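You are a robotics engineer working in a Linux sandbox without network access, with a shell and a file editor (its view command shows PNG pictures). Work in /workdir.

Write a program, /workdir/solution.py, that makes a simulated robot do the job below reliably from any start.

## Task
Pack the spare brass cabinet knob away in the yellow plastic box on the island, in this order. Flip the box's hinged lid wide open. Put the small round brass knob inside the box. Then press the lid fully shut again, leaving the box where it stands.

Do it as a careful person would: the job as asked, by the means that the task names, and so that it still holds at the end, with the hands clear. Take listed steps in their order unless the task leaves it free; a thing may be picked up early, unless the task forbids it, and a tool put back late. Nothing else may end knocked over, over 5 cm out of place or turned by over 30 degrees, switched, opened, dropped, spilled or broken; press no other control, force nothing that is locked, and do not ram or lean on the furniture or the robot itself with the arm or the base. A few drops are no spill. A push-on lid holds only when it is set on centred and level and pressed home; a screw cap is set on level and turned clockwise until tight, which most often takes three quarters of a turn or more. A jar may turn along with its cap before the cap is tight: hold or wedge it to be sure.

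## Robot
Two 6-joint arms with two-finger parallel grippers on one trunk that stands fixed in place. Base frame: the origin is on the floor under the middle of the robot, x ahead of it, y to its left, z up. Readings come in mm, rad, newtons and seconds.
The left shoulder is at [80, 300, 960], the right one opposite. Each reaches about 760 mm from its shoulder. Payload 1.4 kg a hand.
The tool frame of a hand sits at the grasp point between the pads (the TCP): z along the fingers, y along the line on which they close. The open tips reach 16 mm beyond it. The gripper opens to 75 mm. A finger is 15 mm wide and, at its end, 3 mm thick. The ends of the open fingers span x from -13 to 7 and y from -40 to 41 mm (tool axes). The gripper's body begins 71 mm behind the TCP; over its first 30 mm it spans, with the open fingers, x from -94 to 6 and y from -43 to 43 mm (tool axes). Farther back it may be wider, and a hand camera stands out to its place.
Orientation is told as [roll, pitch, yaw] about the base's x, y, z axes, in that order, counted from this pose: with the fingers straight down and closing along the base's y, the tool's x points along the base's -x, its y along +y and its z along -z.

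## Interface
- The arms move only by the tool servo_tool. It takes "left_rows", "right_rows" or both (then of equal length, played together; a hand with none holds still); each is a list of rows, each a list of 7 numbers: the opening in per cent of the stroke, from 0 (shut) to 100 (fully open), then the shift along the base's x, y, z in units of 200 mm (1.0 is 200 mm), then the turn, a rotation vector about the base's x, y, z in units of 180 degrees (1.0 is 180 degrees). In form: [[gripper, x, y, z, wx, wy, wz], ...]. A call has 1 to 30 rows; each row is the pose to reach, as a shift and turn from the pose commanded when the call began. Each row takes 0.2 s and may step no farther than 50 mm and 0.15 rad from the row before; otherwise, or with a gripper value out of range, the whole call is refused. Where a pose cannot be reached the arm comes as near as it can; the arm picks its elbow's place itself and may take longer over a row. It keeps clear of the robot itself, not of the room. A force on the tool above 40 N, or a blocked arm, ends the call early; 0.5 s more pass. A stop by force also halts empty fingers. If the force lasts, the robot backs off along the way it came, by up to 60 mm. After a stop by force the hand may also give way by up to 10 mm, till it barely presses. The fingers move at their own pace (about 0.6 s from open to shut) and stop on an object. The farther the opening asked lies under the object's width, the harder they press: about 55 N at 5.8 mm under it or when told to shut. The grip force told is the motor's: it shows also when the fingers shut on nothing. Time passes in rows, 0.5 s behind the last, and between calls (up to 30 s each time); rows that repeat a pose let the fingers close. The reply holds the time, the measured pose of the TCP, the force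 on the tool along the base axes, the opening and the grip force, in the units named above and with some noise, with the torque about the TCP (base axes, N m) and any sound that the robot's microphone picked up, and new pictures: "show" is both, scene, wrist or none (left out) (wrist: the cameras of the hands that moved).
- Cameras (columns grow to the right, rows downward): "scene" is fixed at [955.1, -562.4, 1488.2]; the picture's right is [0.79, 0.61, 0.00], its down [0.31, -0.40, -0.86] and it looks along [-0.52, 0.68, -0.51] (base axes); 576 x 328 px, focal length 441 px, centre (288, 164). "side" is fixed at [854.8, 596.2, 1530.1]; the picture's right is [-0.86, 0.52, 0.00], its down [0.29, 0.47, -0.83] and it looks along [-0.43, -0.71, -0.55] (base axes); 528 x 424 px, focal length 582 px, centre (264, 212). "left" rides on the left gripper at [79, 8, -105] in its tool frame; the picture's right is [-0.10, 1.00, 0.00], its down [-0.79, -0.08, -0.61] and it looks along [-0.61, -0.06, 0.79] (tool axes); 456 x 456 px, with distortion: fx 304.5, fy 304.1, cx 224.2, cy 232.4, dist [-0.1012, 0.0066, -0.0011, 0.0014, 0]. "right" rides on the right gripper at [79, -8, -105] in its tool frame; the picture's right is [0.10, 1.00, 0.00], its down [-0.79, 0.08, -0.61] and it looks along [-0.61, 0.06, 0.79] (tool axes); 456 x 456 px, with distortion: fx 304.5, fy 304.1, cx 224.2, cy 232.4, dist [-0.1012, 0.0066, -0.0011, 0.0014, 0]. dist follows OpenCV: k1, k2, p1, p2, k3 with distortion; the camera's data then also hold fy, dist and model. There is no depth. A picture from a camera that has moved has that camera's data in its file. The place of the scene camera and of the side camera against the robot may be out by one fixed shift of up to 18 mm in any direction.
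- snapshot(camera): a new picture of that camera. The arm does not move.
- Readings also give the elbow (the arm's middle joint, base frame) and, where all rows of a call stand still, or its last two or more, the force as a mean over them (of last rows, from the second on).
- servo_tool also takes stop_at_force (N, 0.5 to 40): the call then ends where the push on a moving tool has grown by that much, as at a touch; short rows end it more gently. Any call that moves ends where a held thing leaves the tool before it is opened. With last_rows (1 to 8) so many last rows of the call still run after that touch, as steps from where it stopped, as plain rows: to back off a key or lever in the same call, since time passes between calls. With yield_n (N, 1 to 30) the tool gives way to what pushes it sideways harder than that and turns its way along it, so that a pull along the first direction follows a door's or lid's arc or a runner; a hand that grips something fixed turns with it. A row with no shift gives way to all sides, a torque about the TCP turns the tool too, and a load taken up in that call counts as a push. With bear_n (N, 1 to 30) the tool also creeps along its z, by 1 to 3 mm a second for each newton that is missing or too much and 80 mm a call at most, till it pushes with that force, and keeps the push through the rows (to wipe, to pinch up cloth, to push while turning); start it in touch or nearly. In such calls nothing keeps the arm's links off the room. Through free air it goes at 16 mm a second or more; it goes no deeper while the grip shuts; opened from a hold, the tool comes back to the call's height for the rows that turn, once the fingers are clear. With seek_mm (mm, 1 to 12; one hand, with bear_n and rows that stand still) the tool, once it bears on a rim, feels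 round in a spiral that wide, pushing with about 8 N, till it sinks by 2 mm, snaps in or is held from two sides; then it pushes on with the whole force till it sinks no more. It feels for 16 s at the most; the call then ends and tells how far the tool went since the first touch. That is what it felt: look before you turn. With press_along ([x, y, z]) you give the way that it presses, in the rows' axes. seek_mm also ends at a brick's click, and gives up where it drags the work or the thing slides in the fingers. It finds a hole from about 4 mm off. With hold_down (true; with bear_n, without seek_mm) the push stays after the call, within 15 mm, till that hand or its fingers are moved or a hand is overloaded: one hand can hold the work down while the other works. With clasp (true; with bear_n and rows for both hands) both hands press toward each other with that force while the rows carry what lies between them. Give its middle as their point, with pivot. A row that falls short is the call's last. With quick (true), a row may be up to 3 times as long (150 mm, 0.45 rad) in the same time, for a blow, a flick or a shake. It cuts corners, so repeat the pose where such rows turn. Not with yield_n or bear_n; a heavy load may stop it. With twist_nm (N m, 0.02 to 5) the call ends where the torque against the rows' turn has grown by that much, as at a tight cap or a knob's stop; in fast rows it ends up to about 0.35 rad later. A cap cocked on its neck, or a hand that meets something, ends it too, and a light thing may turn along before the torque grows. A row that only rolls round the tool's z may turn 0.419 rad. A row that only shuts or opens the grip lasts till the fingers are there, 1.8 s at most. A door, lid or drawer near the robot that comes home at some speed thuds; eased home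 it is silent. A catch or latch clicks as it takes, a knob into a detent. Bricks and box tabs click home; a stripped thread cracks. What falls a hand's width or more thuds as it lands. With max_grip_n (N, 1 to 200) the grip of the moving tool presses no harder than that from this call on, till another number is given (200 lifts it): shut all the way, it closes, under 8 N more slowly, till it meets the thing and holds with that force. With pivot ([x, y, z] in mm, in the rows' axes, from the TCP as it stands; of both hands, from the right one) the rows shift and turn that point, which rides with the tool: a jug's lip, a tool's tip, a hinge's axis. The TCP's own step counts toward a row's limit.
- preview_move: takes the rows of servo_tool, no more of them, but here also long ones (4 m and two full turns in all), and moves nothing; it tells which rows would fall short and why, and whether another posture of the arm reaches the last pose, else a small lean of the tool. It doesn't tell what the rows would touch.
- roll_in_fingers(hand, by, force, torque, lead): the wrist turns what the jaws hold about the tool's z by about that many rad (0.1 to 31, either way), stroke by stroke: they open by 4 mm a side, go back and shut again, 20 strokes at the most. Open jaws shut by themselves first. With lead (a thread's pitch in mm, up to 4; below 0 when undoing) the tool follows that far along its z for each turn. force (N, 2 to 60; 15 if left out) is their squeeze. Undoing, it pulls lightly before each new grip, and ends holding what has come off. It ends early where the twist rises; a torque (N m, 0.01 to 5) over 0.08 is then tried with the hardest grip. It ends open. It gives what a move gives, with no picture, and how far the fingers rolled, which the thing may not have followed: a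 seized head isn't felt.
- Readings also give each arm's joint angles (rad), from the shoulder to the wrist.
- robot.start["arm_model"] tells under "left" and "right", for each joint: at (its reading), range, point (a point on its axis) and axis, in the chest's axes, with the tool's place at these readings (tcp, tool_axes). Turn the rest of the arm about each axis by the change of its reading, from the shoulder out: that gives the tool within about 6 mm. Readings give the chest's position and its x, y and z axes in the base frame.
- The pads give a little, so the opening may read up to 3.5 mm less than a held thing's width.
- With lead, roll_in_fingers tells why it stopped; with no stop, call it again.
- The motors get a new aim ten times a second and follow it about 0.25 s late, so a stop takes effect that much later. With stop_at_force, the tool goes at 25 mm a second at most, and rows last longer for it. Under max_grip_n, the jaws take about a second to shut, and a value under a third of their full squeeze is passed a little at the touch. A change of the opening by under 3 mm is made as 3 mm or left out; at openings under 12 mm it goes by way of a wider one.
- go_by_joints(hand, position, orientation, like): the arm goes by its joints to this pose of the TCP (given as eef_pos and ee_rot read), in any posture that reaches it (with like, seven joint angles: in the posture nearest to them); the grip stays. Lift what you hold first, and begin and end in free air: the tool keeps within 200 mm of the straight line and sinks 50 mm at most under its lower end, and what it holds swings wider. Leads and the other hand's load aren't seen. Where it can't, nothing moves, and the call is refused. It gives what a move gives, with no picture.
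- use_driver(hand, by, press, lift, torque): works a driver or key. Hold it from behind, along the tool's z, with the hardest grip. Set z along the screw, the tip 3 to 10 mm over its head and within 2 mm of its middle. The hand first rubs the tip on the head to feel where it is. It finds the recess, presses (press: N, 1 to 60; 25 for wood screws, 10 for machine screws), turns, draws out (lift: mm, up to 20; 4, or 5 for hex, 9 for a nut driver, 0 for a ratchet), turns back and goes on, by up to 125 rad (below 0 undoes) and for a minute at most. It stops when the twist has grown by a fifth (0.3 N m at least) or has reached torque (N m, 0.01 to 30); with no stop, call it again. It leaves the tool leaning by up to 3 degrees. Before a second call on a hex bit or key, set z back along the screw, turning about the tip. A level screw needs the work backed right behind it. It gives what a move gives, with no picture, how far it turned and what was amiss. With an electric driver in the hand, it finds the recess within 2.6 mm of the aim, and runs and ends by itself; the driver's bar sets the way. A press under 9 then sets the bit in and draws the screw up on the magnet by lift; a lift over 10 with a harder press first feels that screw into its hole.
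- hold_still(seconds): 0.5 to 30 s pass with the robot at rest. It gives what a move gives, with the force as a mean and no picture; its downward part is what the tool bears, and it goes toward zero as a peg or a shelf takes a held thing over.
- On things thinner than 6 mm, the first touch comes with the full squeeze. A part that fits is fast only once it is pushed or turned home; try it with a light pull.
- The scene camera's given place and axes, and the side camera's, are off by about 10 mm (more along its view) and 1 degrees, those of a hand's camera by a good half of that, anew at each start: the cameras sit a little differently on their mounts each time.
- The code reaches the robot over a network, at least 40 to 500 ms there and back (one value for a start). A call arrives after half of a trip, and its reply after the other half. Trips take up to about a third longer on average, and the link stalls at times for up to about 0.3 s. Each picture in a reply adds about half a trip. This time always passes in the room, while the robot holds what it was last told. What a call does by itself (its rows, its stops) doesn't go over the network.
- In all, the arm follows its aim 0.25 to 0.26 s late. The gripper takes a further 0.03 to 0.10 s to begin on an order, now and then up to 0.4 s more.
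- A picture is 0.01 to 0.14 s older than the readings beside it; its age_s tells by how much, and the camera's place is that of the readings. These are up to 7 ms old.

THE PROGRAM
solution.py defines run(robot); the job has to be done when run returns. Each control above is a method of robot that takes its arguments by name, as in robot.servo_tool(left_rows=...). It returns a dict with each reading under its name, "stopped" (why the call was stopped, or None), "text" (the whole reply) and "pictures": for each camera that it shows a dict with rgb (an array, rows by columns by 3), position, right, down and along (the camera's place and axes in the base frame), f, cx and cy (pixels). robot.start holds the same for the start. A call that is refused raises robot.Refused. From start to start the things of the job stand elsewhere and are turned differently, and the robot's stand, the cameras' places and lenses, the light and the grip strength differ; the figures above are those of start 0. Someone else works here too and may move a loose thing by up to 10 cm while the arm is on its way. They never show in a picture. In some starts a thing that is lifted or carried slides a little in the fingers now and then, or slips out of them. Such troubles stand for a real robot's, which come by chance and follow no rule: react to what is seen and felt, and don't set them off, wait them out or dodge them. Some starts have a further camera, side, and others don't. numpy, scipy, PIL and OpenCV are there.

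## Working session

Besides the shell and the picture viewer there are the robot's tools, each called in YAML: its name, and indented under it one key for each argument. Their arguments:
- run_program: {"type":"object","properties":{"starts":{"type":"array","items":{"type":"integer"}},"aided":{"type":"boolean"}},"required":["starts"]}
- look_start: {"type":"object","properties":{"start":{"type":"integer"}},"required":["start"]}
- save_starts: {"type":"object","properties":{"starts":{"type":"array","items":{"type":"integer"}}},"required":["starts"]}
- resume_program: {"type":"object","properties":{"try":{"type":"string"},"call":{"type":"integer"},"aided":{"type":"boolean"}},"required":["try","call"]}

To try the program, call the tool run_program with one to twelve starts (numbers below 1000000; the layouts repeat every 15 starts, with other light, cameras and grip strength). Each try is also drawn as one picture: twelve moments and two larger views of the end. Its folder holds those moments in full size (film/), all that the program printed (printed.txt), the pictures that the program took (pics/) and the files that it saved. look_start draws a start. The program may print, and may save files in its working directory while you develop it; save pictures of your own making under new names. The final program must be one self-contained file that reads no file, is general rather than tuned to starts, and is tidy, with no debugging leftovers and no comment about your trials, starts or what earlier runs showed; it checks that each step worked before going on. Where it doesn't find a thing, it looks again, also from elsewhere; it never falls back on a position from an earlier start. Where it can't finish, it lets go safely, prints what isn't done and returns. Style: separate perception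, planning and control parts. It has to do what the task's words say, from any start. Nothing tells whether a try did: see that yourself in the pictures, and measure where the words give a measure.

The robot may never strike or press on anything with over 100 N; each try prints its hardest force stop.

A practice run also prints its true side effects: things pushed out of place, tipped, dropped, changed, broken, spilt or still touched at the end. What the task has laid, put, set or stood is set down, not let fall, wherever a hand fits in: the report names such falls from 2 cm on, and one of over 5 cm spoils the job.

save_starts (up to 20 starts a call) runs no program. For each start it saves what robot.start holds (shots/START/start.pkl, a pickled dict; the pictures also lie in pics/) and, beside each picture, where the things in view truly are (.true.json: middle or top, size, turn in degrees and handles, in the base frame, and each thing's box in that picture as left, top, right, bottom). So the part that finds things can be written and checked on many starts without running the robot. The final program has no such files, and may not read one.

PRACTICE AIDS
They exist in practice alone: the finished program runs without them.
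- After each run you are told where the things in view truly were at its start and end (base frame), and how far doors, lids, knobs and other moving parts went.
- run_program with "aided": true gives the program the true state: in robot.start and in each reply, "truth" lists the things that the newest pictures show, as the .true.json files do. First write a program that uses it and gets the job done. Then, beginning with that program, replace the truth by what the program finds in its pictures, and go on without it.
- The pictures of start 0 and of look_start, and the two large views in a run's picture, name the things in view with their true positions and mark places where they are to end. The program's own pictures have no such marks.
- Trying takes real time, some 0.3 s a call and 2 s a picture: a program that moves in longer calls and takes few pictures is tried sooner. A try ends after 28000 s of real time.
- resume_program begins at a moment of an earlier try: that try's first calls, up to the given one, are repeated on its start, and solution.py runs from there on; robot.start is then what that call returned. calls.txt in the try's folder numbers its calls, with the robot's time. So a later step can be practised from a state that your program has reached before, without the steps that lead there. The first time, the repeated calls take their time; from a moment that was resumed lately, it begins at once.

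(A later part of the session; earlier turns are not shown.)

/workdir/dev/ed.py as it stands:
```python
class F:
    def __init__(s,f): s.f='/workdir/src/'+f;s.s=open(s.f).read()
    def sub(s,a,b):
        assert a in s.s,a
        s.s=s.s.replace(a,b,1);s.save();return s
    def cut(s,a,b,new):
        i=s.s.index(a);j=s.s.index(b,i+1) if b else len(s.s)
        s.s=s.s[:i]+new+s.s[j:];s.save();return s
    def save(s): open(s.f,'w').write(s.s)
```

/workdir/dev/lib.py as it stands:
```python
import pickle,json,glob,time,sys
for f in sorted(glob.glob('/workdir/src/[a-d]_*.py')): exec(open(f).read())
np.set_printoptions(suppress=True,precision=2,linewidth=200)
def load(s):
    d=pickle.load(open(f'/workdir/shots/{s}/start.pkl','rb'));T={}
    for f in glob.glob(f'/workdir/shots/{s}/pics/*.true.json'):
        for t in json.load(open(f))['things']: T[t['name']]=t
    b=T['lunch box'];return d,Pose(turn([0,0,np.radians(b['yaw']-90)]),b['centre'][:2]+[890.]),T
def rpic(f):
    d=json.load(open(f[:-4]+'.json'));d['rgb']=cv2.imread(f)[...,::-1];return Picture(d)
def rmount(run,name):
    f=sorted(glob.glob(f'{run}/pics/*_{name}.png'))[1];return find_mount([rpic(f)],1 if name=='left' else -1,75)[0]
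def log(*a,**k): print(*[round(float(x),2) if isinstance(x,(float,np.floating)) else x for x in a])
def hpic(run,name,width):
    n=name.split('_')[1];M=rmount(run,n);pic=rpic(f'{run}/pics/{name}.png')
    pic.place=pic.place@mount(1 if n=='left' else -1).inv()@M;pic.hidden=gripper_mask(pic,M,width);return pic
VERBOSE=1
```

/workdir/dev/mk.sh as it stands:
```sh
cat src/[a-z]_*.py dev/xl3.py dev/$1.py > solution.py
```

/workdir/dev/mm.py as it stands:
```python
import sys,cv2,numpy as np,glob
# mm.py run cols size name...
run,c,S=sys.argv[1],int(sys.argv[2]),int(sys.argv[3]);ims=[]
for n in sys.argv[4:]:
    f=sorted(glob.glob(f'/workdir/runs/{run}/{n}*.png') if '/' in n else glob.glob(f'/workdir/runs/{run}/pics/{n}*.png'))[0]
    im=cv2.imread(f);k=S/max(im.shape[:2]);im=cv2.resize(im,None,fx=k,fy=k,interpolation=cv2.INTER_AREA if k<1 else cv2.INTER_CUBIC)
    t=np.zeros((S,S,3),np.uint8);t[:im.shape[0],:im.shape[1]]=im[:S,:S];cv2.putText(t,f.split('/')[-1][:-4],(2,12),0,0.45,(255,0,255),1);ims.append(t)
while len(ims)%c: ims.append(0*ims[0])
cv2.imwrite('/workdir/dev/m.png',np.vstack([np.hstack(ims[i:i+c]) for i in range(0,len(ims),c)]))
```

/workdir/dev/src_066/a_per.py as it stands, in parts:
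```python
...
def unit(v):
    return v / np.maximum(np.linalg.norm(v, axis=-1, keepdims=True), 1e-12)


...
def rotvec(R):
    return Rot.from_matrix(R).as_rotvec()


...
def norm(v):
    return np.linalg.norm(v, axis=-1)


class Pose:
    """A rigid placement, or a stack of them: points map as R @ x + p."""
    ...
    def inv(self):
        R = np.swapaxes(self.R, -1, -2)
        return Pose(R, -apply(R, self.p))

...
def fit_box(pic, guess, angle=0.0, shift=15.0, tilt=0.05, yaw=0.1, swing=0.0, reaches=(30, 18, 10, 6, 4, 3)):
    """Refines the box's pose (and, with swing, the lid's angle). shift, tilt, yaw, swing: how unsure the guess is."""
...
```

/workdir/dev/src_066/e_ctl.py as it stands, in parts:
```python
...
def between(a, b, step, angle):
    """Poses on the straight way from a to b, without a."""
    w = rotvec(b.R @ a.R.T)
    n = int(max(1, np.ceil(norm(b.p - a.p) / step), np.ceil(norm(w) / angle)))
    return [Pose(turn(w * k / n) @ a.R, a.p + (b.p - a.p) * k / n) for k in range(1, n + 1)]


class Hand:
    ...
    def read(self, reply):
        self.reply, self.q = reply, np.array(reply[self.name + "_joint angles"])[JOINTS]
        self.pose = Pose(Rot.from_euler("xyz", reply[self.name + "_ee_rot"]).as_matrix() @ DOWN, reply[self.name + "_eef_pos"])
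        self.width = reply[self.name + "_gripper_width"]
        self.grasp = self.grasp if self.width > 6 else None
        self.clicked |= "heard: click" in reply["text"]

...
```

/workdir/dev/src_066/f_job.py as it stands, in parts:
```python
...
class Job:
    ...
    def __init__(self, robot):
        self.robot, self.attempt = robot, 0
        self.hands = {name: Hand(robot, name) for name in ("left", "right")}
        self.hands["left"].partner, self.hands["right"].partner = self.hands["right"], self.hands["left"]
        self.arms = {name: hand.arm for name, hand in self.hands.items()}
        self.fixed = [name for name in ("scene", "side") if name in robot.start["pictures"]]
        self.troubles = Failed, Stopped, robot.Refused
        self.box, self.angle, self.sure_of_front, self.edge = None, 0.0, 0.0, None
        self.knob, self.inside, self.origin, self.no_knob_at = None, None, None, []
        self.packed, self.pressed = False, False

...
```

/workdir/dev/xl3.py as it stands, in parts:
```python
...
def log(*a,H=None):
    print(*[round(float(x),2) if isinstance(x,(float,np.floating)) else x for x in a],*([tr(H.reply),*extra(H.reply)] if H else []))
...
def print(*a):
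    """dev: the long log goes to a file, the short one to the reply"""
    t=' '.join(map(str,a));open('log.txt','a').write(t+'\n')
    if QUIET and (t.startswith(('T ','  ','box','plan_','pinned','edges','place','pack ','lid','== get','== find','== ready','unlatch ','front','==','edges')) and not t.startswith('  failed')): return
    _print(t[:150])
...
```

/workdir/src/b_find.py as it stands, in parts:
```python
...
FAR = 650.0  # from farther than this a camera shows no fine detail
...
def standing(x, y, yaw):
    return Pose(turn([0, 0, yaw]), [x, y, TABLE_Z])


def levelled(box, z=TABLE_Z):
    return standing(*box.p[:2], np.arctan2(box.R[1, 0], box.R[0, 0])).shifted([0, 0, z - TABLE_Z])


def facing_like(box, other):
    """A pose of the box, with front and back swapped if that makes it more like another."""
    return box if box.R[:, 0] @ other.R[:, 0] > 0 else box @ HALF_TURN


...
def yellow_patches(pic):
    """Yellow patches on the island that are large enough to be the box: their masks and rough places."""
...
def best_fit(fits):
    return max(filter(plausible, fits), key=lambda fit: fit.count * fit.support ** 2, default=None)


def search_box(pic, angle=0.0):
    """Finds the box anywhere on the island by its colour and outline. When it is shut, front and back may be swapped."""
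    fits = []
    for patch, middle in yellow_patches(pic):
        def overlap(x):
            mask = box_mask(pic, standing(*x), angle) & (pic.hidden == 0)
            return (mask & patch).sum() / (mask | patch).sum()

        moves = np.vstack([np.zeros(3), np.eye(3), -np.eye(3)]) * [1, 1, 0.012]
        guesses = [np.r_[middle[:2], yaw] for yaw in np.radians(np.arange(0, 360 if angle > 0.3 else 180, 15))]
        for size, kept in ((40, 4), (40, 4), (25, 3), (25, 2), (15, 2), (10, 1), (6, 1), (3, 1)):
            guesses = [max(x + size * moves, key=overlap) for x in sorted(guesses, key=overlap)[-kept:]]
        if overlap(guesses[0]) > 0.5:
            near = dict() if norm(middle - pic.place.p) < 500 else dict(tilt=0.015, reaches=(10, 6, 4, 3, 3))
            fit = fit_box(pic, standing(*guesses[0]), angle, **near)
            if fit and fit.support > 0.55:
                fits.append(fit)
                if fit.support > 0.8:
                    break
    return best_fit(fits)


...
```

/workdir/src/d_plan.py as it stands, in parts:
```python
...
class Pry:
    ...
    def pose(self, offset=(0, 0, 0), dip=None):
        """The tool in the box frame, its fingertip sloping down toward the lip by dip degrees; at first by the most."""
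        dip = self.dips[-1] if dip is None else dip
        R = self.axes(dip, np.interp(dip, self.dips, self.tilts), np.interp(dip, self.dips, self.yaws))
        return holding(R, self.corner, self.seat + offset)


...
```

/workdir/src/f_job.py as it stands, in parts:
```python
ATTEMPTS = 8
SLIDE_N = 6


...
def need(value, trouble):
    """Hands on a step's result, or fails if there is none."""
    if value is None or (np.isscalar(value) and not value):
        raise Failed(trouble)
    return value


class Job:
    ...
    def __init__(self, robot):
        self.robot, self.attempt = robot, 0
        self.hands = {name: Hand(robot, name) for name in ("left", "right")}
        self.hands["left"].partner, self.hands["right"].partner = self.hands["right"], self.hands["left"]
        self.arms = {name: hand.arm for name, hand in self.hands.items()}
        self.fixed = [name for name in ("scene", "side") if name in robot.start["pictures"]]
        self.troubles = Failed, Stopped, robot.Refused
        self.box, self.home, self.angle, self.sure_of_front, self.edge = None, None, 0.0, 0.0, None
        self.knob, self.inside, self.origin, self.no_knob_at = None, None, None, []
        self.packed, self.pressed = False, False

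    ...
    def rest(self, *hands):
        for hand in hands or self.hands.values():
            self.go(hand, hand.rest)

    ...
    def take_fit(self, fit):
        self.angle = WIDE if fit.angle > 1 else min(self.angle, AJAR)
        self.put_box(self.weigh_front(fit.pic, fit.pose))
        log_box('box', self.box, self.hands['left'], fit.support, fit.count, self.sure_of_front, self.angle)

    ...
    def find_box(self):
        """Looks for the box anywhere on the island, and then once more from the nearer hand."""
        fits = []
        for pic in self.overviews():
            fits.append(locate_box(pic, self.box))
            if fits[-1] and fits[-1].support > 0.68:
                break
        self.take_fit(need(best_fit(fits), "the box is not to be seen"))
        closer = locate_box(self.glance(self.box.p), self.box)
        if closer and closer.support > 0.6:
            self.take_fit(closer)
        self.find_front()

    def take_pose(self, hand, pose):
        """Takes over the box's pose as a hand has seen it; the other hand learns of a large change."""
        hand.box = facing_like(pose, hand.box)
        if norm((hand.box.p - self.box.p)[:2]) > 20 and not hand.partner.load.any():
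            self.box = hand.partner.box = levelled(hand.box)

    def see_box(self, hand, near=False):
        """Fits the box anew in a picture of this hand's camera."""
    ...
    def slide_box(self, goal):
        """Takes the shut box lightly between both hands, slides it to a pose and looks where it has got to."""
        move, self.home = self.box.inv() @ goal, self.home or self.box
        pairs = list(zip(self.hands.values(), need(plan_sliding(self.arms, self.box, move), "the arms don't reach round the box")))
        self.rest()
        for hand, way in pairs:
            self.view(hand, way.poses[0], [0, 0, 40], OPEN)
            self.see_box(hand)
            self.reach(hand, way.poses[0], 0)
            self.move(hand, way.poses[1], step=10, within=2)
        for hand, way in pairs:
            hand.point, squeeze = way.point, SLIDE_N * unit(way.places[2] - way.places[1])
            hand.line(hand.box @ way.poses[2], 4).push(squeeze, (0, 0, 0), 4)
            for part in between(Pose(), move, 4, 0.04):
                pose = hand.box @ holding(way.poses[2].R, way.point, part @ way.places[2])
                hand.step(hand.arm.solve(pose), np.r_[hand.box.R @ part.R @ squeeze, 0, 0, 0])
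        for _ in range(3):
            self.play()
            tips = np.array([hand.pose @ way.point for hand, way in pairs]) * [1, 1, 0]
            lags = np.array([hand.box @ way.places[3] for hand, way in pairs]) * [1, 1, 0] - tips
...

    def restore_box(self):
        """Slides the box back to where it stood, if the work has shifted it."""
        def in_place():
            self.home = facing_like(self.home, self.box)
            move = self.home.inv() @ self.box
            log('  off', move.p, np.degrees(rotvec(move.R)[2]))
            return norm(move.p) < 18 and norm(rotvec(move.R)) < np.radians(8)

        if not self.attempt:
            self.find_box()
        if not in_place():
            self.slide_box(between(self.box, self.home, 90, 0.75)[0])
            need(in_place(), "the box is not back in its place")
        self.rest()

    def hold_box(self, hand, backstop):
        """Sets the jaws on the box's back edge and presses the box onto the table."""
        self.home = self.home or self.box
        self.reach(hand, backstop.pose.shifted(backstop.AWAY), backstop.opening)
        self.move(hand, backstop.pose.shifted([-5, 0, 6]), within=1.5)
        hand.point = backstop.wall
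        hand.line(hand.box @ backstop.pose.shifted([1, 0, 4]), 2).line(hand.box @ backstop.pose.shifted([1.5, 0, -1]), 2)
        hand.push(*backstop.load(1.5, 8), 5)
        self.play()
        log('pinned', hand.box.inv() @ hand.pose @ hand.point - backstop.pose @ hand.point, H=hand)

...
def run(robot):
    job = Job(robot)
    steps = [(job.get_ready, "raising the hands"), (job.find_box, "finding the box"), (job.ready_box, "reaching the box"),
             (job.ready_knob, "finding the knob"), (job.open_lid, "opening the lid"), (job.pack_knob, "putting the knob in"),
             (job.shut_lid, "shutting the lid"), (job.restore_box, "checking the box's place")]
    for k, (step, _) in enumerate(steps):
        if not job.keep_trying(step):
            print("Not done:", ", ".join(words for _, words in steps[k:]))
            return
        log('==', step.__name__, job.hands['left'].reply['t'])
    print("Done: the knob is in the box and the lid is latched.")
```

```bash
cd /workdir && awk '$1>275 && $1<345' runs/070_start9/trace.txt | cut -c1-190 | head -30; grep -n "" runs/070_start9/calls.txt | sed -n 125,150p | cut -c1-60 | tr '\n' ';'; ls runs/070_start9/pics | grep png | tr '\n' ' '
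```

```text
277.0 r n14 cmd-pose [-1.  -1.4  0.5] goal-pose [ 0.8 -0.6 -0.6] qc-q [  1 -10  13 -12   4   8] F [1.8 1.9 1.2] q [0.75, -0.31, 2.43, -0.08, 1.96, 1.72]  |box 4,1,0 8d lid 105.0
283.5 r n22 cmd-pose [-0.1 -0.3  0.4] goal-pose [-1.  -0.4  0.3] qc-q [-4  2 -4  5 -6 -9] F [-2.1  0.4 -3.4] q [0.21, -0.18, 1.51, 1.4, 1.57, 0.0]  |box 4,1,0 8d lid 105.0
290.2 r n9 cmd-pose [ 3.4  3.6 -1.4] goal-pose [-0.2  0.8 -0.9] qc-q [  8  15 -15  -5   9  -6] F [-7.4 -4.3 -4.8] q [0.48, 0.43, 1.12, 1.11, 1.62, -0.24]  |box 4,1,0 8d lid 105.0
293.2 r n6 cmd-pose [-3.6 -1.   2.2] goal-pose [0.8 0.7 1.2] qc-q [ -5 -10   5  11 -10  -7] F [7.6 2.7 2.9] q [0.23, 0.38, 1.35, 1.22, 1.5, -0.5]  |box 4,1,0 8d lid 105.0
296.3 r n7 cmd-pose [ 2.   0.9 -1.6] goal-pose [ 1.5  0.  -0.4] qc-q [  4  12 -11   2   8   7] F [ 2.3 -0.1  1.9] q [0.24, 0.41, 1.3, 1.24, 1.57, -0.0]  |box 4,1,0 8d lid 105.0
298.9 r n6 cmd-pose [ 0.6 -0.5  2.4] goal-pose [ 1.5 -1.   1.3] qc-q [  0 -11   6  -7   6   4] F [7.3 0.9 2.5] q [0.25, 0.4, 1.48, 1.07, 1.57, 0.01]  |box 4,1,0 8d lid 105.0
300.3 r n3 cmd-pose [ 1.5 -0.5  4.5] goal-pose [-2.9 -1.3 -2.1] qc-q [ -5 -14   1  -7  -4   2] F [-1.9 -0.7 -2.2] q [0.24, 0.4, 1.47, 1.07, 1.57, 0.01]  |box 4,1,0 8d lid 105.0
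301.7 r n3 cmd-pose [-0.2 -1.8  1.4] goal-pose [-0.2  1.5 -0.9] qc-q [ -2 -10   9  -6   5  -5] F [5.2 0.9 1.4] q [0.24, 0.39, 1.48, 1.07, 1.57, 0.01]  |box 4,1,0 8d lid 105.0
303.7 r n3 cmd-pose [ 0.1 -1.8 -5.4] goal-pose [0.9 1.5 1.3] qc-q [-4 17 -1  0  2 -7] F [-0.2  0.   2.5] q [0.24, 0.41, 1.55, 0.99, 1.58, 0.01]  |box 4,1,0 8d lid 105.0
305.1 r n3 cmd-pose [ 1.4  0.3 -0.7] goal-pose [0.9 0.6 2.8] qc-q [-2  4 -4  0 -6 -5] F [-4.1 -0.5 -1.9] q [0.24, 0.43, 1.53, 1.0, 1.57, 0.0]  |box 4,1,0 8d lid 105.0
306.5 r n3 cmd-pose [-0.5  0.2  3.5] goal-pose [0.1 0.4 2.5] qc-q [ -1 -20  14 -11  -5  -4] F [4.5 1.1 0.3] q [0.24, 0.42, 1.53, 1.0, 1.57, 0.0]  |box 4,1,0 8d lid 105.0
307.9 r n3 cmd-pose [0.3 0.6 3. ] goal-pose [ 0.8  0.3 -0.7] qc-q [  0 -12   4  -4  -2  -3] F [2.2 0.2 0. ] q [0.24, 0.4, 1.55, 0.99, 1.57, 0.0]  |box 4,1,0 8d lid 105.0
310.5 r n5 cmd-pose [0.7 0.5 2.1] goal-pose [ 1.2  0.2 -1.6] qc-q [ 0 -8  2 -4 -2 -3] F [3.6 0.5 0.4] q [0.24, 0.4, 1.55, 0.99, 1.57, 0.0]  |box 4,1,0 8d knob 458,-199,903 t0 lid 105.0
312.2 r n3 cmd-pose [0.5 0.4 2.8] goal-pose [ 1.   0.1 -0.9] qc-q [ 0 -7 -1  1 -2 -3] F [4.1 0.4 0.6] q [0.24, 0.4, 1.55, 0.99, 1.57, 0.0]  |box 4,1,0 8d lid 105.0
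315.0 r n10 cmd-pose [ 2.2  1.  -0.8] goal-pose [1.6 0.5 0.4] qc-q [  0  12 -15   5  -2  -3] F [-4.4 -1.5 -2.4] q [0.24, 0.41, 1.26, 1.28, 1.57, 0.0]  |box 4,1,0 8d lid 105.0
317.6 r n8 cmd-pose [-3.  -0.5  0.5] goal-pose [-1.6  1.4  0.4] qc-q [-4 -8  7  4  1 -4] F [ 2.7 -1.5 -0.1] q [-0.2, -0.03, 1.64, 1.25, 1.58, 0.02]  |box 4,1,0 8d lid 105.0
321.5 r n10 cmd-pose [-2.4  0.   3.8] goal-pose [ 0.7 -1.1 -1.3] qc-q [ 6 -9 -7  8  3  3] F [-0.1 -0.1 -3. ] q [0.49, -0.19, 1.51, 1.4, 1.56, -0.01]  |box 4,1,0 8d lid 105.0
327.4 r n10 cmd-pose [ 0.4 -2.4 -4.1] goal-pose [0.4 0.2 1.5] qc-q [-8  9  8 -8  1 -4] F [0.2 0.8 2.5] q [-0.2, -0.02, 1.64, 1.27, 1.58, 0.02]  |box 4,1,0 8d lid 105.0
330.5 r n7 cmd-pose [-1.4 -0.4  2.2] goal-pose [ 1.3 -2.3 -2.9] qc-q [-1 -8 -2  3 -1  3] F [-0.5 -1.5 -3.5] q [0.23, -0.2, 1.51, 1.4, 1.56, -0.01]  |box 4,1,0 8d lid 105.0
337.2 r n10 cmd-pose [ 3.7  3.9 -0.7] goal-pose [ 1.2 -1.  -0.6] qc-q [  4  12  -9 -14  -3   6] F [-8.6 -3.9 -3.7] q [0.36, 0.41, 1.27, 0.91, 1.33, 0.13]  |box 4,1,0 8d lid 105.0
340.6 r n8 cmd-pose [-1.  -3.2 -4.1] goal-pose [2.3 0.9 2.7] qc-q [-6  8  3  6  6  5] F [4.4 2.2 3.1] q [0.26, 0.43, 1.29, 1.24, 1.71, 0.43]  |box 4,1,0 8d lid 105.0
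342.7 r n2 cmd-pose [ 3.5 -1.7 -0.8] goal-pose [-1.1 -1.9  0.3] qc-q [-9  6 -5 -8 -7 -9] F [-0.4  0.6 -0.9] q [0.24, 0.45, 1.25, 1.22, 1.67, 0.42]  |box 4,1,0 8d lid 105.0
125:125 283.5 s servo_tool;126:126 283.8 s snapshot;127:127 290.2 s servo_tool;128:128 290.5 s snapshot;129:129 293.2 s servo_tool;130:130 293.5 s snapshot;131:131 296.3 s servo_tool;132:132 296.6 s snapshot;133:133 298.9 s servo_tool;134:134 300.3 s servo_tool;135:135 301.7 s servo_tool;136:136 301.9 s snapshot;137:137 303.7 s servo_tool;138:138 305.1 s servo_tool;139:139 306.5 s servo_tool;140:140 307.9 s servo_tool;141:141 308.2 s snapshot;142:142 310.5 s servo_tool;143:143 312.2 s servo_tool;144:144 315.0 s servo_tool;145:145 317.6 s servo_tool;146:146 317.9 s snapshot;147:147 321.5 s servo_tool;148:148 321.8 s snapshot;149:149 327.4 s servo_tool;150:150 327.7 s snapshot;000_left.png 000_right.png 000_scene.png 000_side.png 002_left.png 003_right.png 004_scene.png 006_left.png 011_right.png 015_left.png 021_right.png 035_scene.png 037_right.png 049_scene.png 052_left.png 053_right.png 055_scene.png 057_right.png 060_scene.png 063_left.png 068_right.png 082_scene.png 084_right.png 087_right.png 091_left.png 101_right.png 103_right.png 105_right.png 111_right.png 117_right.png 124_right.png 131_right.png 136_right.png 141_right.png 146_right.png 152_right.png 155_right.png 157_right.png 159_right.png 161_right.png 166_right.png 171_right.png 177_scene.png 179_right.png 181_scene.png 183_right.png 185_right.png 187_right.png 189_right.png 193_right.png 195_right.png 197_right.png 201_right.png 210_right.png 214_left.png 221_right.png 227_right.png 230_scene.png 232_right.png 235_left.png 239_right.png 252_scene.png 254_right.png 256_scene.png 
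```

```bash
cd /workdir && ls runs/070_start27/pics | grep png | head -24 | tr '\n' ' '; cat > dev/s24.py <<'EOF'
exec(open('/workdir/dev/lib.py').read())
run='/workdir/runs/070_start27'
fs=[f.split('/')[-1][:-4] for f in sorted(glob.glob(run+'/pics/*.png'))]
for a,b in zip(fs,fs[1:]):
    if a.endswith('scene') and b.endswith('right') and int(b[:3])-int(a[:3])==2:
        s=search_box(rpic(f'{run}/pics/{a}.png'));pic=hpic(run,b,0 if int(b[:3])>10 else 75)
        o=[]
        for F in (fit_box(pic,levelled(s.pose)),search_box(pic)):
            o.append(F and (round(F.support,2),F.count,F.pose.p))
        print(b,s.pose.p,o,[m for _,m in yellow_patches(pic)][:2])
EOF
python3 dev/s24.py
```

```text
000_left.png 000_right.png 000_scene.png 000_side.png 002_left.png 003_right.png 004_scene.png 006_right.png 011_left.png 015_left.png 021_right.png 038_scene.png 040_right.png 044_left.png 051_right.png 065_scene.png 067_right.png 071_left.png 076_right.png 089_scene.png 091_right.png 102_scene.png 105_left.png 106_right.png 006_right [491.01 -92.85 880.54] [(np.float64(0.91), 116, array([532.76, -63.98, 923.83])), (np.float64(0.91), 116, array([533.7 , -63.53, 923.32]))] [array([565.56, -33.84, 932.  ]), array([558.71, -39.47, 932.  ])]
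040_right [504.51 -83.46 880.54] [(np.float64(0.32), 32, array([510.25, -68.61, 901.34])), None] [array([554.53, -97.65, 932.  ]), array([519.26, -70.78, 932.  ])]
067_right [528.52 -69.98 879.85] [(np.float64(0.22), 20, array([523.52, -50.91, 897.21])), None] []
091_right [529.28 -65.54 879.98] [(np.float64(0.24), 21, array([525.4, -51. , 896. ])), None] []
109_right [529.26 -65.42 879.81] [(np.float64(0.24), 22, array([525.28, -51.17, 897.65])), None] []
141_right [529.39 -65.67 879.11] [(np.float64(0.23), 20, array([525.91, -37.65, 900.92])), None] []
304_right [528.03 -68.5  881.06] [(np.float64(0.25), 22, array([527.99, -38.18, 902.92])), None] []
327_right [520.08 -77.34 879.92] [(np.float64(0.28), 26, array([525.74, -64.61, 902.83])), None] []
332_right [520.17 -77.54 880.36] [(np.float64(0.26), 24, array([526.49, -64.57, 905.5 ])), None] []
355_right [541.23 -59.44 879.25] [(np.float64(0.24), 20, array([536.92, -44.45, 895.25])), None] []
360_right [541.23 -59.47 879.37] [(np.float64(0.22), 19, array([537.13, -44.89, 894.8 ])), None] []
383_right [546.95 -54.43 877.85] [(np.float64(0.25), 22, array([541.65, -41.82, 883.68])), None] []
```

```bash
cd /workdir && python3 dev/mm.py 070_start27 4 380 006 040 067 141
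```

```text
(no output)
```

View /workdir/dev/m.png

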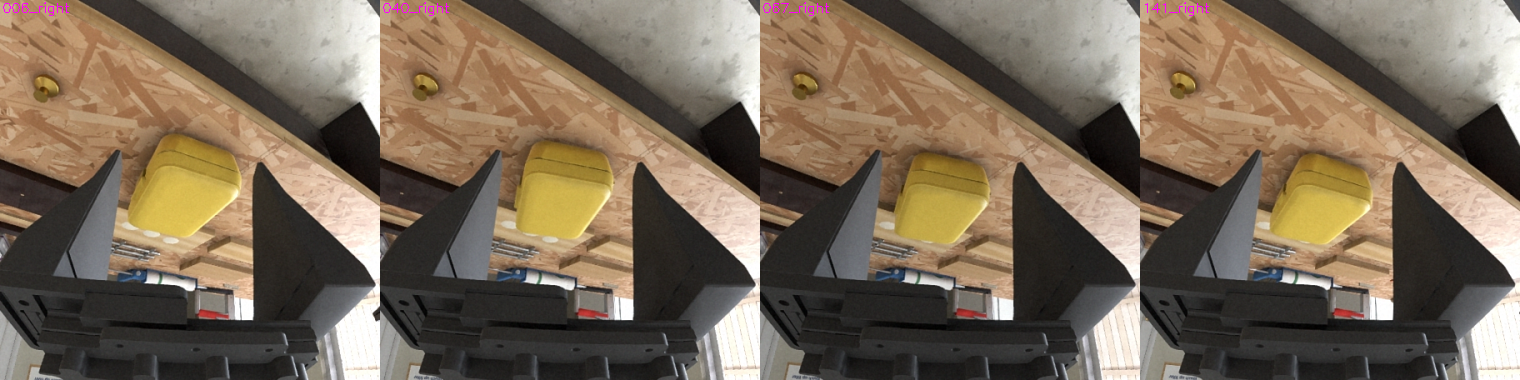

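```bash
cd /workdir && sed -i 's/0 if int(b\[:3\])>10 else 75/75/' dev/s24.py && python3 dev/s24.py | cut -c1-220; cat > dev/s25.py <<'EOF'
exec(open('/workdir/dev/lib.py').read())
run='/workdir/runs/070_start27'
_f=fit_box
def fit_box(pic,g,*a,**k):
    F=_f(pic,g,*a,**k);print('  guess',g.p,np.degrees(rotvec(g.R)[2]),k,F and (F.support,F.pose.p));return F
for b in ('040_right','067_right'):
    search_box(hpic(run,b,75))
EOF
python3 dev/s25.py
```

```text
006_right [491.01 -92.85 880.54] [(np.float64(0.91), 116, array([532.76, -63.98, 923.83])), (np.float64(0.91), 116, array([533.7 , -63.53, 923.32]))] [array([565.56, -33.84, 932.  ]), array([558.71, -39.47, 932.  ])]
040_right [504.51 -83.46 880.54] [(np.float64(0.22), 31, array([503.07, -70.49, 913.71])), (np.float64(0.68), 86, array([560.9 , -50.56, 915.69]))] [array([584.87, -27.92, 932.  ]), array([575.89, -32.68, 932.  ])]
067_right [528.52 -69.98 879.85] [(np.float64(0.16), 21, array([524.39, -53.06, 911.81])), None] [array([623.38,  -7.26, 932.  ]), array([611.64, -12.33, 932.  ])]
091_right [529.28 -65.54 879.98] [(np.float64(0.22), 28, array([530.  , -51.98, 914.18])), None] [array([624.58,  -2.54, 932.  ]), array([614.03,  -7.89, 932.  ])]
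109_right [529.26 -65.42 879.81] [(np.float64(0.25), 33, array([526.88, -53.3 , 913.78])), None] [array([626.08,  -2.5 , 932.  ]), array([613.04,  -9.08, 932.  ])]
141_right [529.39 -65.67 879.11] [(np.float64(0.94), 111, array([571.08, -38.67, 928.21])), None] [array([627.28,   3.55, 932.  ]), array([615.72,  -4.1 , 932.  ])]
304_right [528.03 -68.5  881.06] [(np.float64(0.91), 109, array([569.17, -40.49, 927.82])), None] [array([623.18,   0.11, 932.  ]), array([613.25,  -6.43, 932.  ])]
327_right [520.08 -77.34 879.92] [(np.float64(0.25), 34, array([521.04, -65.99, 912.72])), None] [array([609.85, -18.74, 932.  ]), array([597.69, -25.38, 932.  ])]
332_right [520.17 -77.54 880.36] [(np.float64(0.25), 34, array([520.92, -65.67, 912.97])), None] [array([609.7, -19.7, 932. ]), array([598.74, -24.86, 932.  ])]
355_right [541.23 -59.44 879.25] [(np.float64(0.18), 23, array([541.02, -45.67, 903.42])), None] [array([643.26,   5.61, 932.  ]), array([630.91,  -0.04, 932.  ])]
360_right [541.23 -59.47 879.37] [(np.float64(0.22), 28, array([544.28, -45.47, 915.32])), None] [array([645.18,   7.75, 932.  ]), array([629.42,  -1.25, 932.  ])]
383_right [546.95 -54.43 877.85] [(np.float64(0.25), 32, array([547.86, -43.91, 913.73])), None] [array([655.07,  13.07, 932.  ]), array([639.17,   4.74, 932.  ])]
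  guess [598.87 -27.92 890.  ] 94.56067389619146 {'tilt': 0.015, 'reaches': (10, 6, 4, 3, 3)} (np.float64(0.25), array([588.73, -32.21, 878.54]))
  guess [585.89 -32.68 890.  ] 96.62332195866239 {'tilt': 0.015, 'reaches': (10, 6, 4, 3, 3)} (np.float64(0.27350427350427353), array([573.69, -43.7 , 891.71]))
  guess [579.09 -35.68 890.  ] 96.87549354156988 {} (np.float64(0.6771653543307087), array([560.9 , -50.56, 915.69]))
  guess [639.38  -7.26 890.  ] 94.56067389619146 {'tilt': 0.015, 'reaches': (10, 6, 4, 3, 3)} (np.float64(0.20588235294117646), array([643.25, -10.21, 886.92]))
  guess [622.64 -15.33 890.  ] 92.49802583372048 {'tilt': 0.015, 'reaches': (10, 6, 4, 3, 3)} (np.float64(0.3364485981308411), array([611.75, -20.77, 885.27]))
  guess [608.18 -19.45 890.  ] 92.49802583372048 {'tilt': 0.015, 'reaches': (10, 6, 4, 3, 3)} (np.float64(0.33636363636363636), array([601.52, -27.06, 894.12]))
```

```bash
cd /workdir && python3 - <<'EOF'
exec(open('dev/ed.py').read())
f=F('b_find.py')
f.sub('''            near = dict() if norm(middle - pic.place.p) < 500 else dict(tilt=0.015, reaches=(10, 6, 4, 3, 3))
            fit = fit_box(pic, standing(*guesses[0]), angle, **near)
''','''            far = norm(middle - pic.place.p) > FAR
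            fit = fit_box(pic, standing(*guesses[0]), angle, **(dict(tilt=0.015, reaches=(10, 6, 4, 3, 3)) if far else dict(shift=30)))
            if fit and not far and fit.support < 0.8:
                fit = fit_box(pic, fit.pose, angle)
''')
EOF
python3 dev/s24.py | cut -c1-160; python3 - <<'EOF'
exec(open('/workdir/dev/lib.py').read())
for s in range(20):
    d,box,T=load(s);print(s,[round(norm(np.array(d['pictures'][c]['position'])-box.p)) for c in ('scene','side') if c in d['pictures']],end='; ')
EOF
```

```text
006_right [491.01 -92.85 880.54] [(np.float64(0.91), 116, array([532.76, -63.98, 923.83])), (np.float64(0.91), 116, array([533.17, -63.81, 923.61]))] [array([56
040_right [504.51 -83.46 880.54] [(np.float64(0.22), 31, array([503.07, -70.49, 913.71])), (np.float64(0.87), 109, array([547.08, -53.85, 923.82]))] [array([584
067_right [528.52 -69.98 879.85] [(np.float64(0.16), 21, array([524.39, -53.06, 911.81])), (np.float64(0.83), 101, array([571.34, -41.53, 927.14]))] [array([623
091_right [529.28 -65.54 879.98] [(np.float64(0.22), 28, array([530.  , -51.98, 914.18])), (np.float64(0.82), 98, array([573.6 , -35.97, 926.71]))] [array([624.
109_right [529.26 -65.42 879.81] [(np.float64(0.25), 33, array([526.88, -53.3 , 913.78])), (np.float64(0.81), 98, array([573.05, -36.41, 926.89]))] [array([626.
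141_right [529.39 -65.67 879.11] [(np.float64(0.94), 111, array([571.08, -38.67, 928.21])), (np.float64(0.93), 110, array([572.83, -37.86, 927.51]))] [array([62
304_right [528.03 -68.5  881.06] [(np.float64(0.91), 109, array([569.17, -40.49, 927.82])), (np.float64(0.93), 112, array([570.77, -39.77, 927.18]))] [array([62
327_right [520.08 -77.34 879.92] [(np.float64(0.25), 34, array([521.04, -65.99, 912.72])), (np.float64(0.89), 109, array([563.26, -49.03, 925.85]))] [array([609
332_right [520.17 -77.54 880.36] [(np.float64(0.25), 34, array([520.92, -65.67, 912.97])), (np.float64(0.88), 108, array([563.21, -48.7 , 926.01]))] [array([609
355_right [541.23 -59.44 879.25] [(np.float64(0.18), 23, array([541.02, -45.67, 903.42])), (np.float64(0.81), 96, array([585.4 , -30.48, 928.14]))] [array([643.
360_right [541.23 -59.47 879.37] [(np.float64(0.22), 28, array([544.28, -45.47, 915.32])), (np.float64(0.85), 100, array([585.35, -30.67, 927.86]))] [array([645
383_right [546.95 -54.43 877.85] [(np.float64(0.25), 32, array([547.86, -43.91, 913.73])), (np.float64(0.9), 104, array([590.7 , -26.51, 928.75]))] [array([655.
0 [947, 861]; 1 [952, 1313]; 2 [1050, 1279]; 3 [1023, 1233]; 4 [940, 918]; 5 [992, 1019]; 6 [976, 1246]; 7 [1064, 847]; 8 [963, 941]; 9 [902, 872]; 10 [1041, 971]; 11 [1344, 878]; 12 [1006, 915]; 13 [1040, 861]; 14 [889, 1125]; 15 [1283, 854]; 16 [976, 1033]; 17 [1049, 1366]; 18 [838, 1000]; 19 [977, 972]; 
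```

```bash
cd /workdir && python3 - <<'EOF'
exec(open('dev/ed.py').read())
f=F('f_job.py')
f.sub("self.box, self.home, self.angle, self.sure_of_front, self.edge = None, None, 0.0, 0.0, None",
"""self.box, self.angle, self.sure_of_front, self.edge = None, 0.0, 0.0, None
        self.watched, self.home = None, None  # the box as the scene camera saw it last, and before it was first touched""")
f.sub('''        self.take_fit(need(best_fit(fits), "the box is not to be seen"))
''','''        self.take_fit(need(best_fit(fits), "the box is not to be seen"))
        self.watched = facing_like(levelled(fits[0].pose), self.box) if len(fits) == 1 else None
''')
f.sub('''            self.box = hand.partner.box = levelled(hand.box)
''','''            self.box = hand.partner.box = levelled(hand.box)
            self.watched = None
''')
f.sub("move, self.home = self.box.inv() @ goal, self.home or self.box","move, self.home = self.box.inv() @ goal, self.home or self.watched")
f.sub("        self.home = self.home or self.box\n","        self.home = self.home or self.watched\n")
f.cut("    def restore_box(self):","    def hold_box(",'''    def way_home(self):
        """The next slide, in the box frame, toward where the box stood; None if it is about there, or if that isn't known."""
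        if self.home and self.watched:
            now = facing_like(self.watched, self.box)
            move = now.inv() @ facing_like(self.home, now)
            log('  off', move.p, np.degrees(rotvec(move.R)[2]))
            if norm(move.p) > 20 or norm(rotvec(move.R)) > np.radians(8):
                return between(Pose(), move, 90, 0.75)[0]

    def restore_box(self):
        """Slides the box back to where it stood, if the work has shifted it."""
        if not self.attempt:
            self.find_box()
        move = self.way_home()
        if move:
            self.slide_box(self.box @ move)
            need(not self.way_home(), "the box is not back in its place")
        self.rest()

''')
f.sub("self.watched = facing_like(levelled(fits[0].pose), self.box) if len(fits) == 1 else None","self.watched = levelled(fits[0].pose) if len(fits) == 1 else None")
f.sub('''(job.restore_box, "checking the box's place")''','''(job.restore_box, "leaving the box in its place")''')
f.sub("SLIDE_N = 6\n","")
f.sub("way.point, SLIDE_N * unit(","way.point, 6 * unit(")
EOF
sh dev/mk.sh full
```

```text
(no output)
```

run_program:
  starts: [30,45,43,37,34,55,56,57]
  aided: true

```text
start 30: the program ran to its end; ended at 311 s after 141 calls; force stops 0; side effects: none; picture: runs/071_start30/film.png
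truly, at the start (base frame, mm): lunch box lid middle [599.0, 82.0, 957.0], turned to -0.0 degrees (shut 0.0, open 105.0); brass cabinet knob middle [683.0, -89.0, 903.0], turned 7.0 degrees; lunch box middle [601.0, 80.0, 911.0], turned -143.0 degrees; shelf edge with loose banding middle [810.0, 350.0, 899.0], turned 90.0 degrees; undrilled drawer front middle [840.0, -320.0, 899.0], turned 88.0 degrees
truly, at the end (base frame, mm): lunch box lid middle [602.0, 79.0, 957.0], turned to -0.0 degrees (shut 0.0, open 105.0); brass cabinet knob middle [602.0, 77.0, 907.0], turned 44.0 degrees; lunch box middle [604.0, 77.0, 912.0], turned -143.0 degrees
truly, parts that move: lunch box lid turns from 0 (shut) to 105 (open) degrees: -0 at the start, -0 to 105 on the way, -0 at the end
relay 0.18 1.76 right
pried 19 3.45  |box 0,1,1 0d lid 2.4
Done: the knob is in the box and the lid is latched.

start 45: the program ran to its end; ended at 334 s after 158 calls; force stops 1, the hardest at 40 N; side effects: none; picture: runs/071_start45/film.png
truly, at the start (base frame, mm): lunch box lid middle [599.0, 82.0, 957.0], turned to -0.0 degrees (shut 0.0, open 105.0); brass cabinet knob middle [683.0, -89.0, 903.0], turned 7.0 degrees; lunch box middle [601.0, 80.0, 911.0], turned -143.0 degrees; shelf edge with loose banding middle [810.0, 350.0, 899.0], turned 90.0 degrees; undrilled drawer front middle [840.0, -320.0, 899.0], turned 88.0 degrees
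truly, at the end (base frame, mm): lunch box lid middle [605.0, 77.0, 957.0], turned to -0.0 degrees (shut 0.0, open 105.0); lunch box middle [606.0, 75.0, 911.0], turned -143.0 degrees
truly, parts that move: lunch box lid turns from 0 (shut) to 105 (open) degrees: -0 at the start, -0 to 105 on the way, -0 at the end
relay -inf 1.75 right
pried 19 3.97  |box 1,1,1 0d lid 2.5
shut_lid: stopped in row 10 (left hand): the force on the tool passed its limit at 40 N (the readings are from after the stop); the commanded pose is 
  failed  |box 6,-5,1 0d lid -0.0 heard: click
REALIGN left True [-8.6  1.3 -9.1]
REALIGN right True [ 0.3 -0.1 -3.1]
Done: the knob is in the box and the lid is latched.

start 43: the program ran to its end; ended at 667 s after 259 calls; force stops 0; side effects: none; picture: runs/071_start43/film.png
truly, at the start (base frame, mm): lunch box lid middle [589.0, 83.0, 957.0], turned to -0.0 degrees (shut 0.0, open 105.0); brass cabinet knob middle [652.0, -89.0, 903.0], turned -84.0 degrees; lunch box middle [591.0, 82.0, 911.0], turned -117.0 degrees; shelf edge with loose banding middle [810.0, 350.0, 899.0], turned 90.0 degrees; undrilled drawer front middle [840.0, -320.0, 899.0], turned 88.0 degrees
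truly, at the end (base frame, mm): lunch box lid middle [587.0, 86.0, 957.0], turned to -0.0 degrees (shut 0.0, open 105.0); brass cabinet knob middle [585.0, 65.0, 907.0], turned -86.0 degrees; lunch box middle [589.0, 85.0, 912.0], turned -115.0 degrees
truly, parts that move: lunch box lid turns from 0 (shut) to 105 (open) degrees: -0 at the start, -0 to 105 on the way, -0 at the end
pried 19 3.4  |box 1,0,1 0d lid 2.4
relay -inf -inf None
pack_knob: no arm reaches the knob while the lid is open
  failed  |box 3,-1,1 0d lid -0.0
pried 19 3.42  |box 4,-1,1 -1d lid 2.4
relay -inf -inf None
pack_knob: no arm reaches the knob while the lid is open
  failed  |box 6,-2,1 -1d lid -0.0
pried 19 3.34  |box 7,-1,1 -1d lid 2.3
slid [37.3  0.5  0. ] -2.01 [(2.0, array([  30., -104.,   36.])), (2.7, array([ 30., 104.,  36.]))]  |box -2,3,1 2d lid -0.0
Done: the knob is in the box and the lid is latched.

start 37: the program ran to its end; ended at 277 s after 130 calls; force stops 0; side effects: knob on the floor; picture: runs/071_start37/film.png
truly, at the start (base frame, mm): lunch box lid middle [620.0, 90.0, 957.0], turned to -0.0 degrees (shut 0.0, open 105.0); brass cabinet knob middle [512.0, -326.0, 903.0], turned -98.0 degrees; lunch box middle [622.0, 88.0, 911.0], turned -129.0 degrees; shelf edge with loose banding middle [810.0, 250.0, 899.0], turned 90.0 degrees
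truly, at the end (base frame, mm): lunch box lid middle [622.0, 87.0, 957.0], turned to -0.0 degrees (shut 0.0, open 105.0); brass cabinet knob middle [617.0, -75.0, 13.0], turned 31.0 degrees; lunch box middle [624.0, 86.0, 912.0], turned -128.0 degrees
truly, parts that move: lunch box lid turns from 0 (shut) to 105 (open) degrees: -0 at the start, -0 to 105 on the way, -0 at the end
relay 0.84 1.72 right
pried 19 3.69  |box -1,0,1 0d lid 2.4
pack_knob: the fingers missed the knob
  failed  |box 2,-2,1 1d lid 105.0
Done: the knob is in the box and the lid is latched.

start 34: the program ran to its end; ended at 298 s after 147 calls; force stops 0; side effects: none; picture: runs/071_start34/film.png
truly, at the start (base frame, mm): lunch box lid middle [440.0, -27.0, 957.0], turned to -0.0 degrees (shut 0.0, open 105.0); brass cabinet knob middle [570.0, -206.0, 903.0], turned 2.0 degrees; lunch box middle [440.0, -30.0, 911.0], turned 170.0 degrees; shelf edge with loose banding middle [710.0, 350.0, 899.0], turned 90.0 degrees; undrilled drawer front middle [740.0, -320.0, 899.0], turned 88.0 degrees
truly, at the end (base frame, mm): lunch box lid middle [438.0, -28.0, 957.0], turned to -0.0 degrees (shut 0.0, open 105.0); brass cabinet knob middle [438.0, -34.0, 907.0], turned -77.0 degrees; lunch box middle [437.0, -31.0, 912.0], turned 167.0 degrees; shelf edge with loose banding middle [710.0, 350.0, 899.0], turned 90.0 degrees; undrilled drawer front middle [740.0, -320.0, 899.0], turned 88.0 degrees
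truly, parts that move: lunch box lid turns from 0 (shut) to 105 (open) degrees: -0 at the start, -0 to 105 on the way, -0 at the end; right pull hole mark slides from 0 (shut) to 18 (open) mm: 0 at the start, 0 to 0 on the way, 0 at the end
pried 19 4.03  |box -2,5,1 -3d lid 2.5
pack_knob: the fingers missed the knob
  failed  |box -3,0,1 -3d lid 105.0
Done: the knob is in the box and the lid is latched.

start 55: the program ran to its end; ended at 268 s after 100 calls; force stops 0; side effects: none; picture: runs/071_start55/film.png
truly, at the start (base frame, mm): lunch box lid middle [518.0, 81.0, 957.0], turned to -0.0 degrees (shut 0.0, open 105.0); brass cabinet knob middle [486.0, -77.0, 903.0], turned -112.0 degrees; lunch box middle [520.0, 82.0, 911.0], turned -65.0 degrees; shelf edge with loose banding middle [710.0, 350.0, 899.0], turned 90.0 degrees; undrilled drawer front middle [740.0, -320.0, 899.0], turned 88.0 degrees
truly, at the end (base frame, mm): lunch box lid middle [516.0, 82.0, 957.0], turned to -0.0 degrees (shut 0.0, open 105.0); brass cabinet knob middle [504.0, 87.0, 907.0], turned -97.0 degrees; lunch box middle [518.0, 83.0, 912.0], turned -65.0 degrees; shelf edge with loose banding middle [710.0, 350.0, 899.0], turned 90.0 degrees; undrilled drawer front middle [740.0, -320.0, 899.0], turned 88.0 degrees
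truly, parts that move: lunch box lid turns from 0 (shut) to 105 (open) degrees: -0 at the start, -0 to 105 on the way, -0 at the end
pried 19 2.43  |box -5,0,1 0d lid 2.4
Done: the knob is in the box and the lid is latched.

start 56: the program ran to its end; ended at 279 s after 127 calls; force stops 1, the hardest at 40 N; side effects: none; picture: runs/071_start56/film.png
truly, at the start (base frame, mm): lunch box lid middle [517.0, -65.0, 957.0], turned to -0.0 degrees (shut 0.0, open 105.0); brass cabinet knob middle [567.0, -279.0, 903.0], turned -124.0 degrees; lunch box middle [516.0, -68.0, 911.0], turned 165.0 degrees; shelf edge with loose banding middle [710.0, 350.0, 899.0], turned 90.0 degrees; undrilled drawer front middle [740.0, -320.0, 899.0], turned 88.0 degrees
truly, at the end (base frame, mm): lunch box lid middle [514.0, -70.0, 957.0], turned to -0.0 degrees (shut 0.0, open 105.0); brass cabinet knob middle [513.0, -73.0, 907.0], turned 156.0 degrees; lunch box middle [514.0, -73.0, 912.0], turned 168.0 degrees; shelf edge with loose banding middle [710.0, 350.0, 899.0], turned 90.0 degrees; undrilled drawer front middle [740.0, -320.0, 899.0], turned 88.0 degrees
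truly, parts that move: lunch box lid turns from 0 (shut) to 105 (open) degrees: -0 at the start, -0 to 105 on the way, -0 at the end
pried 19 4.17  |box -1,1,1 2d lid 2.5
shut_lid: stopped in row 10 (right hand): the force on the tool passed its limit at 40 N (the readings are from after the stop); the commanded pose is
  failed  |box -2,-5,0 3d lid -0.0 heard: click
REALIGN right True [-6.6 -3.2 -7.2]
REALIGN left True [ 0.2 -1.1 -3.4]
Done: the knob is in the box and the lid is latched.

start 57: the program ran to its end; ended at 276 s after 123 calls; force stops 0; side effects: none; picture: runs/071_start57/film.png
truly, at the start (base frame, mm): lunch box lid middle [519.0, -78.0, 957.0], turned to -0.0 degrees (shut 0.0, open 105.0); brass cabinet knob middle [451.0, -317.0, 903.0], turned 156.0 degrees; lunch box middle [519.0, -75.0, 911.0], turned 9.0 degrees; shelf edge with loose banding middle [710.0, 300.0, 899.0], turned 90.0 degrees; undrilled drawer front middle [740.0, -370.0, 899.0], turned 88.0 degrees
truly, at the end (base frame, mm): lunch box lid middle [519.0, -71.0, 957.0], turned to -0.0 degrees (shut 0.0, open 105.0); brass cabinet knob middle [469.0, -75.0, 907.0], turned 169.0 degrees; lunch box middle [518.0, -68.0, 912.0], turned 10.0 degrees; shelf edge with loose banding middle [710.0, 300.0, 899.0], turned 90.0 degrees; undrilled drawer front middle [740.0, -370.0, 899.0], turned 88.0 degrees
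truly, parts that move: lunch box lid turns from 0 (shut) to 105 (open) degrees: -0 at the start, -0 to 105 on the way, -0 at the end
pried 19 3.17  |box 1,0,1 1d lid 2.5
Done: the knob is in the box and the lid is latched.
```

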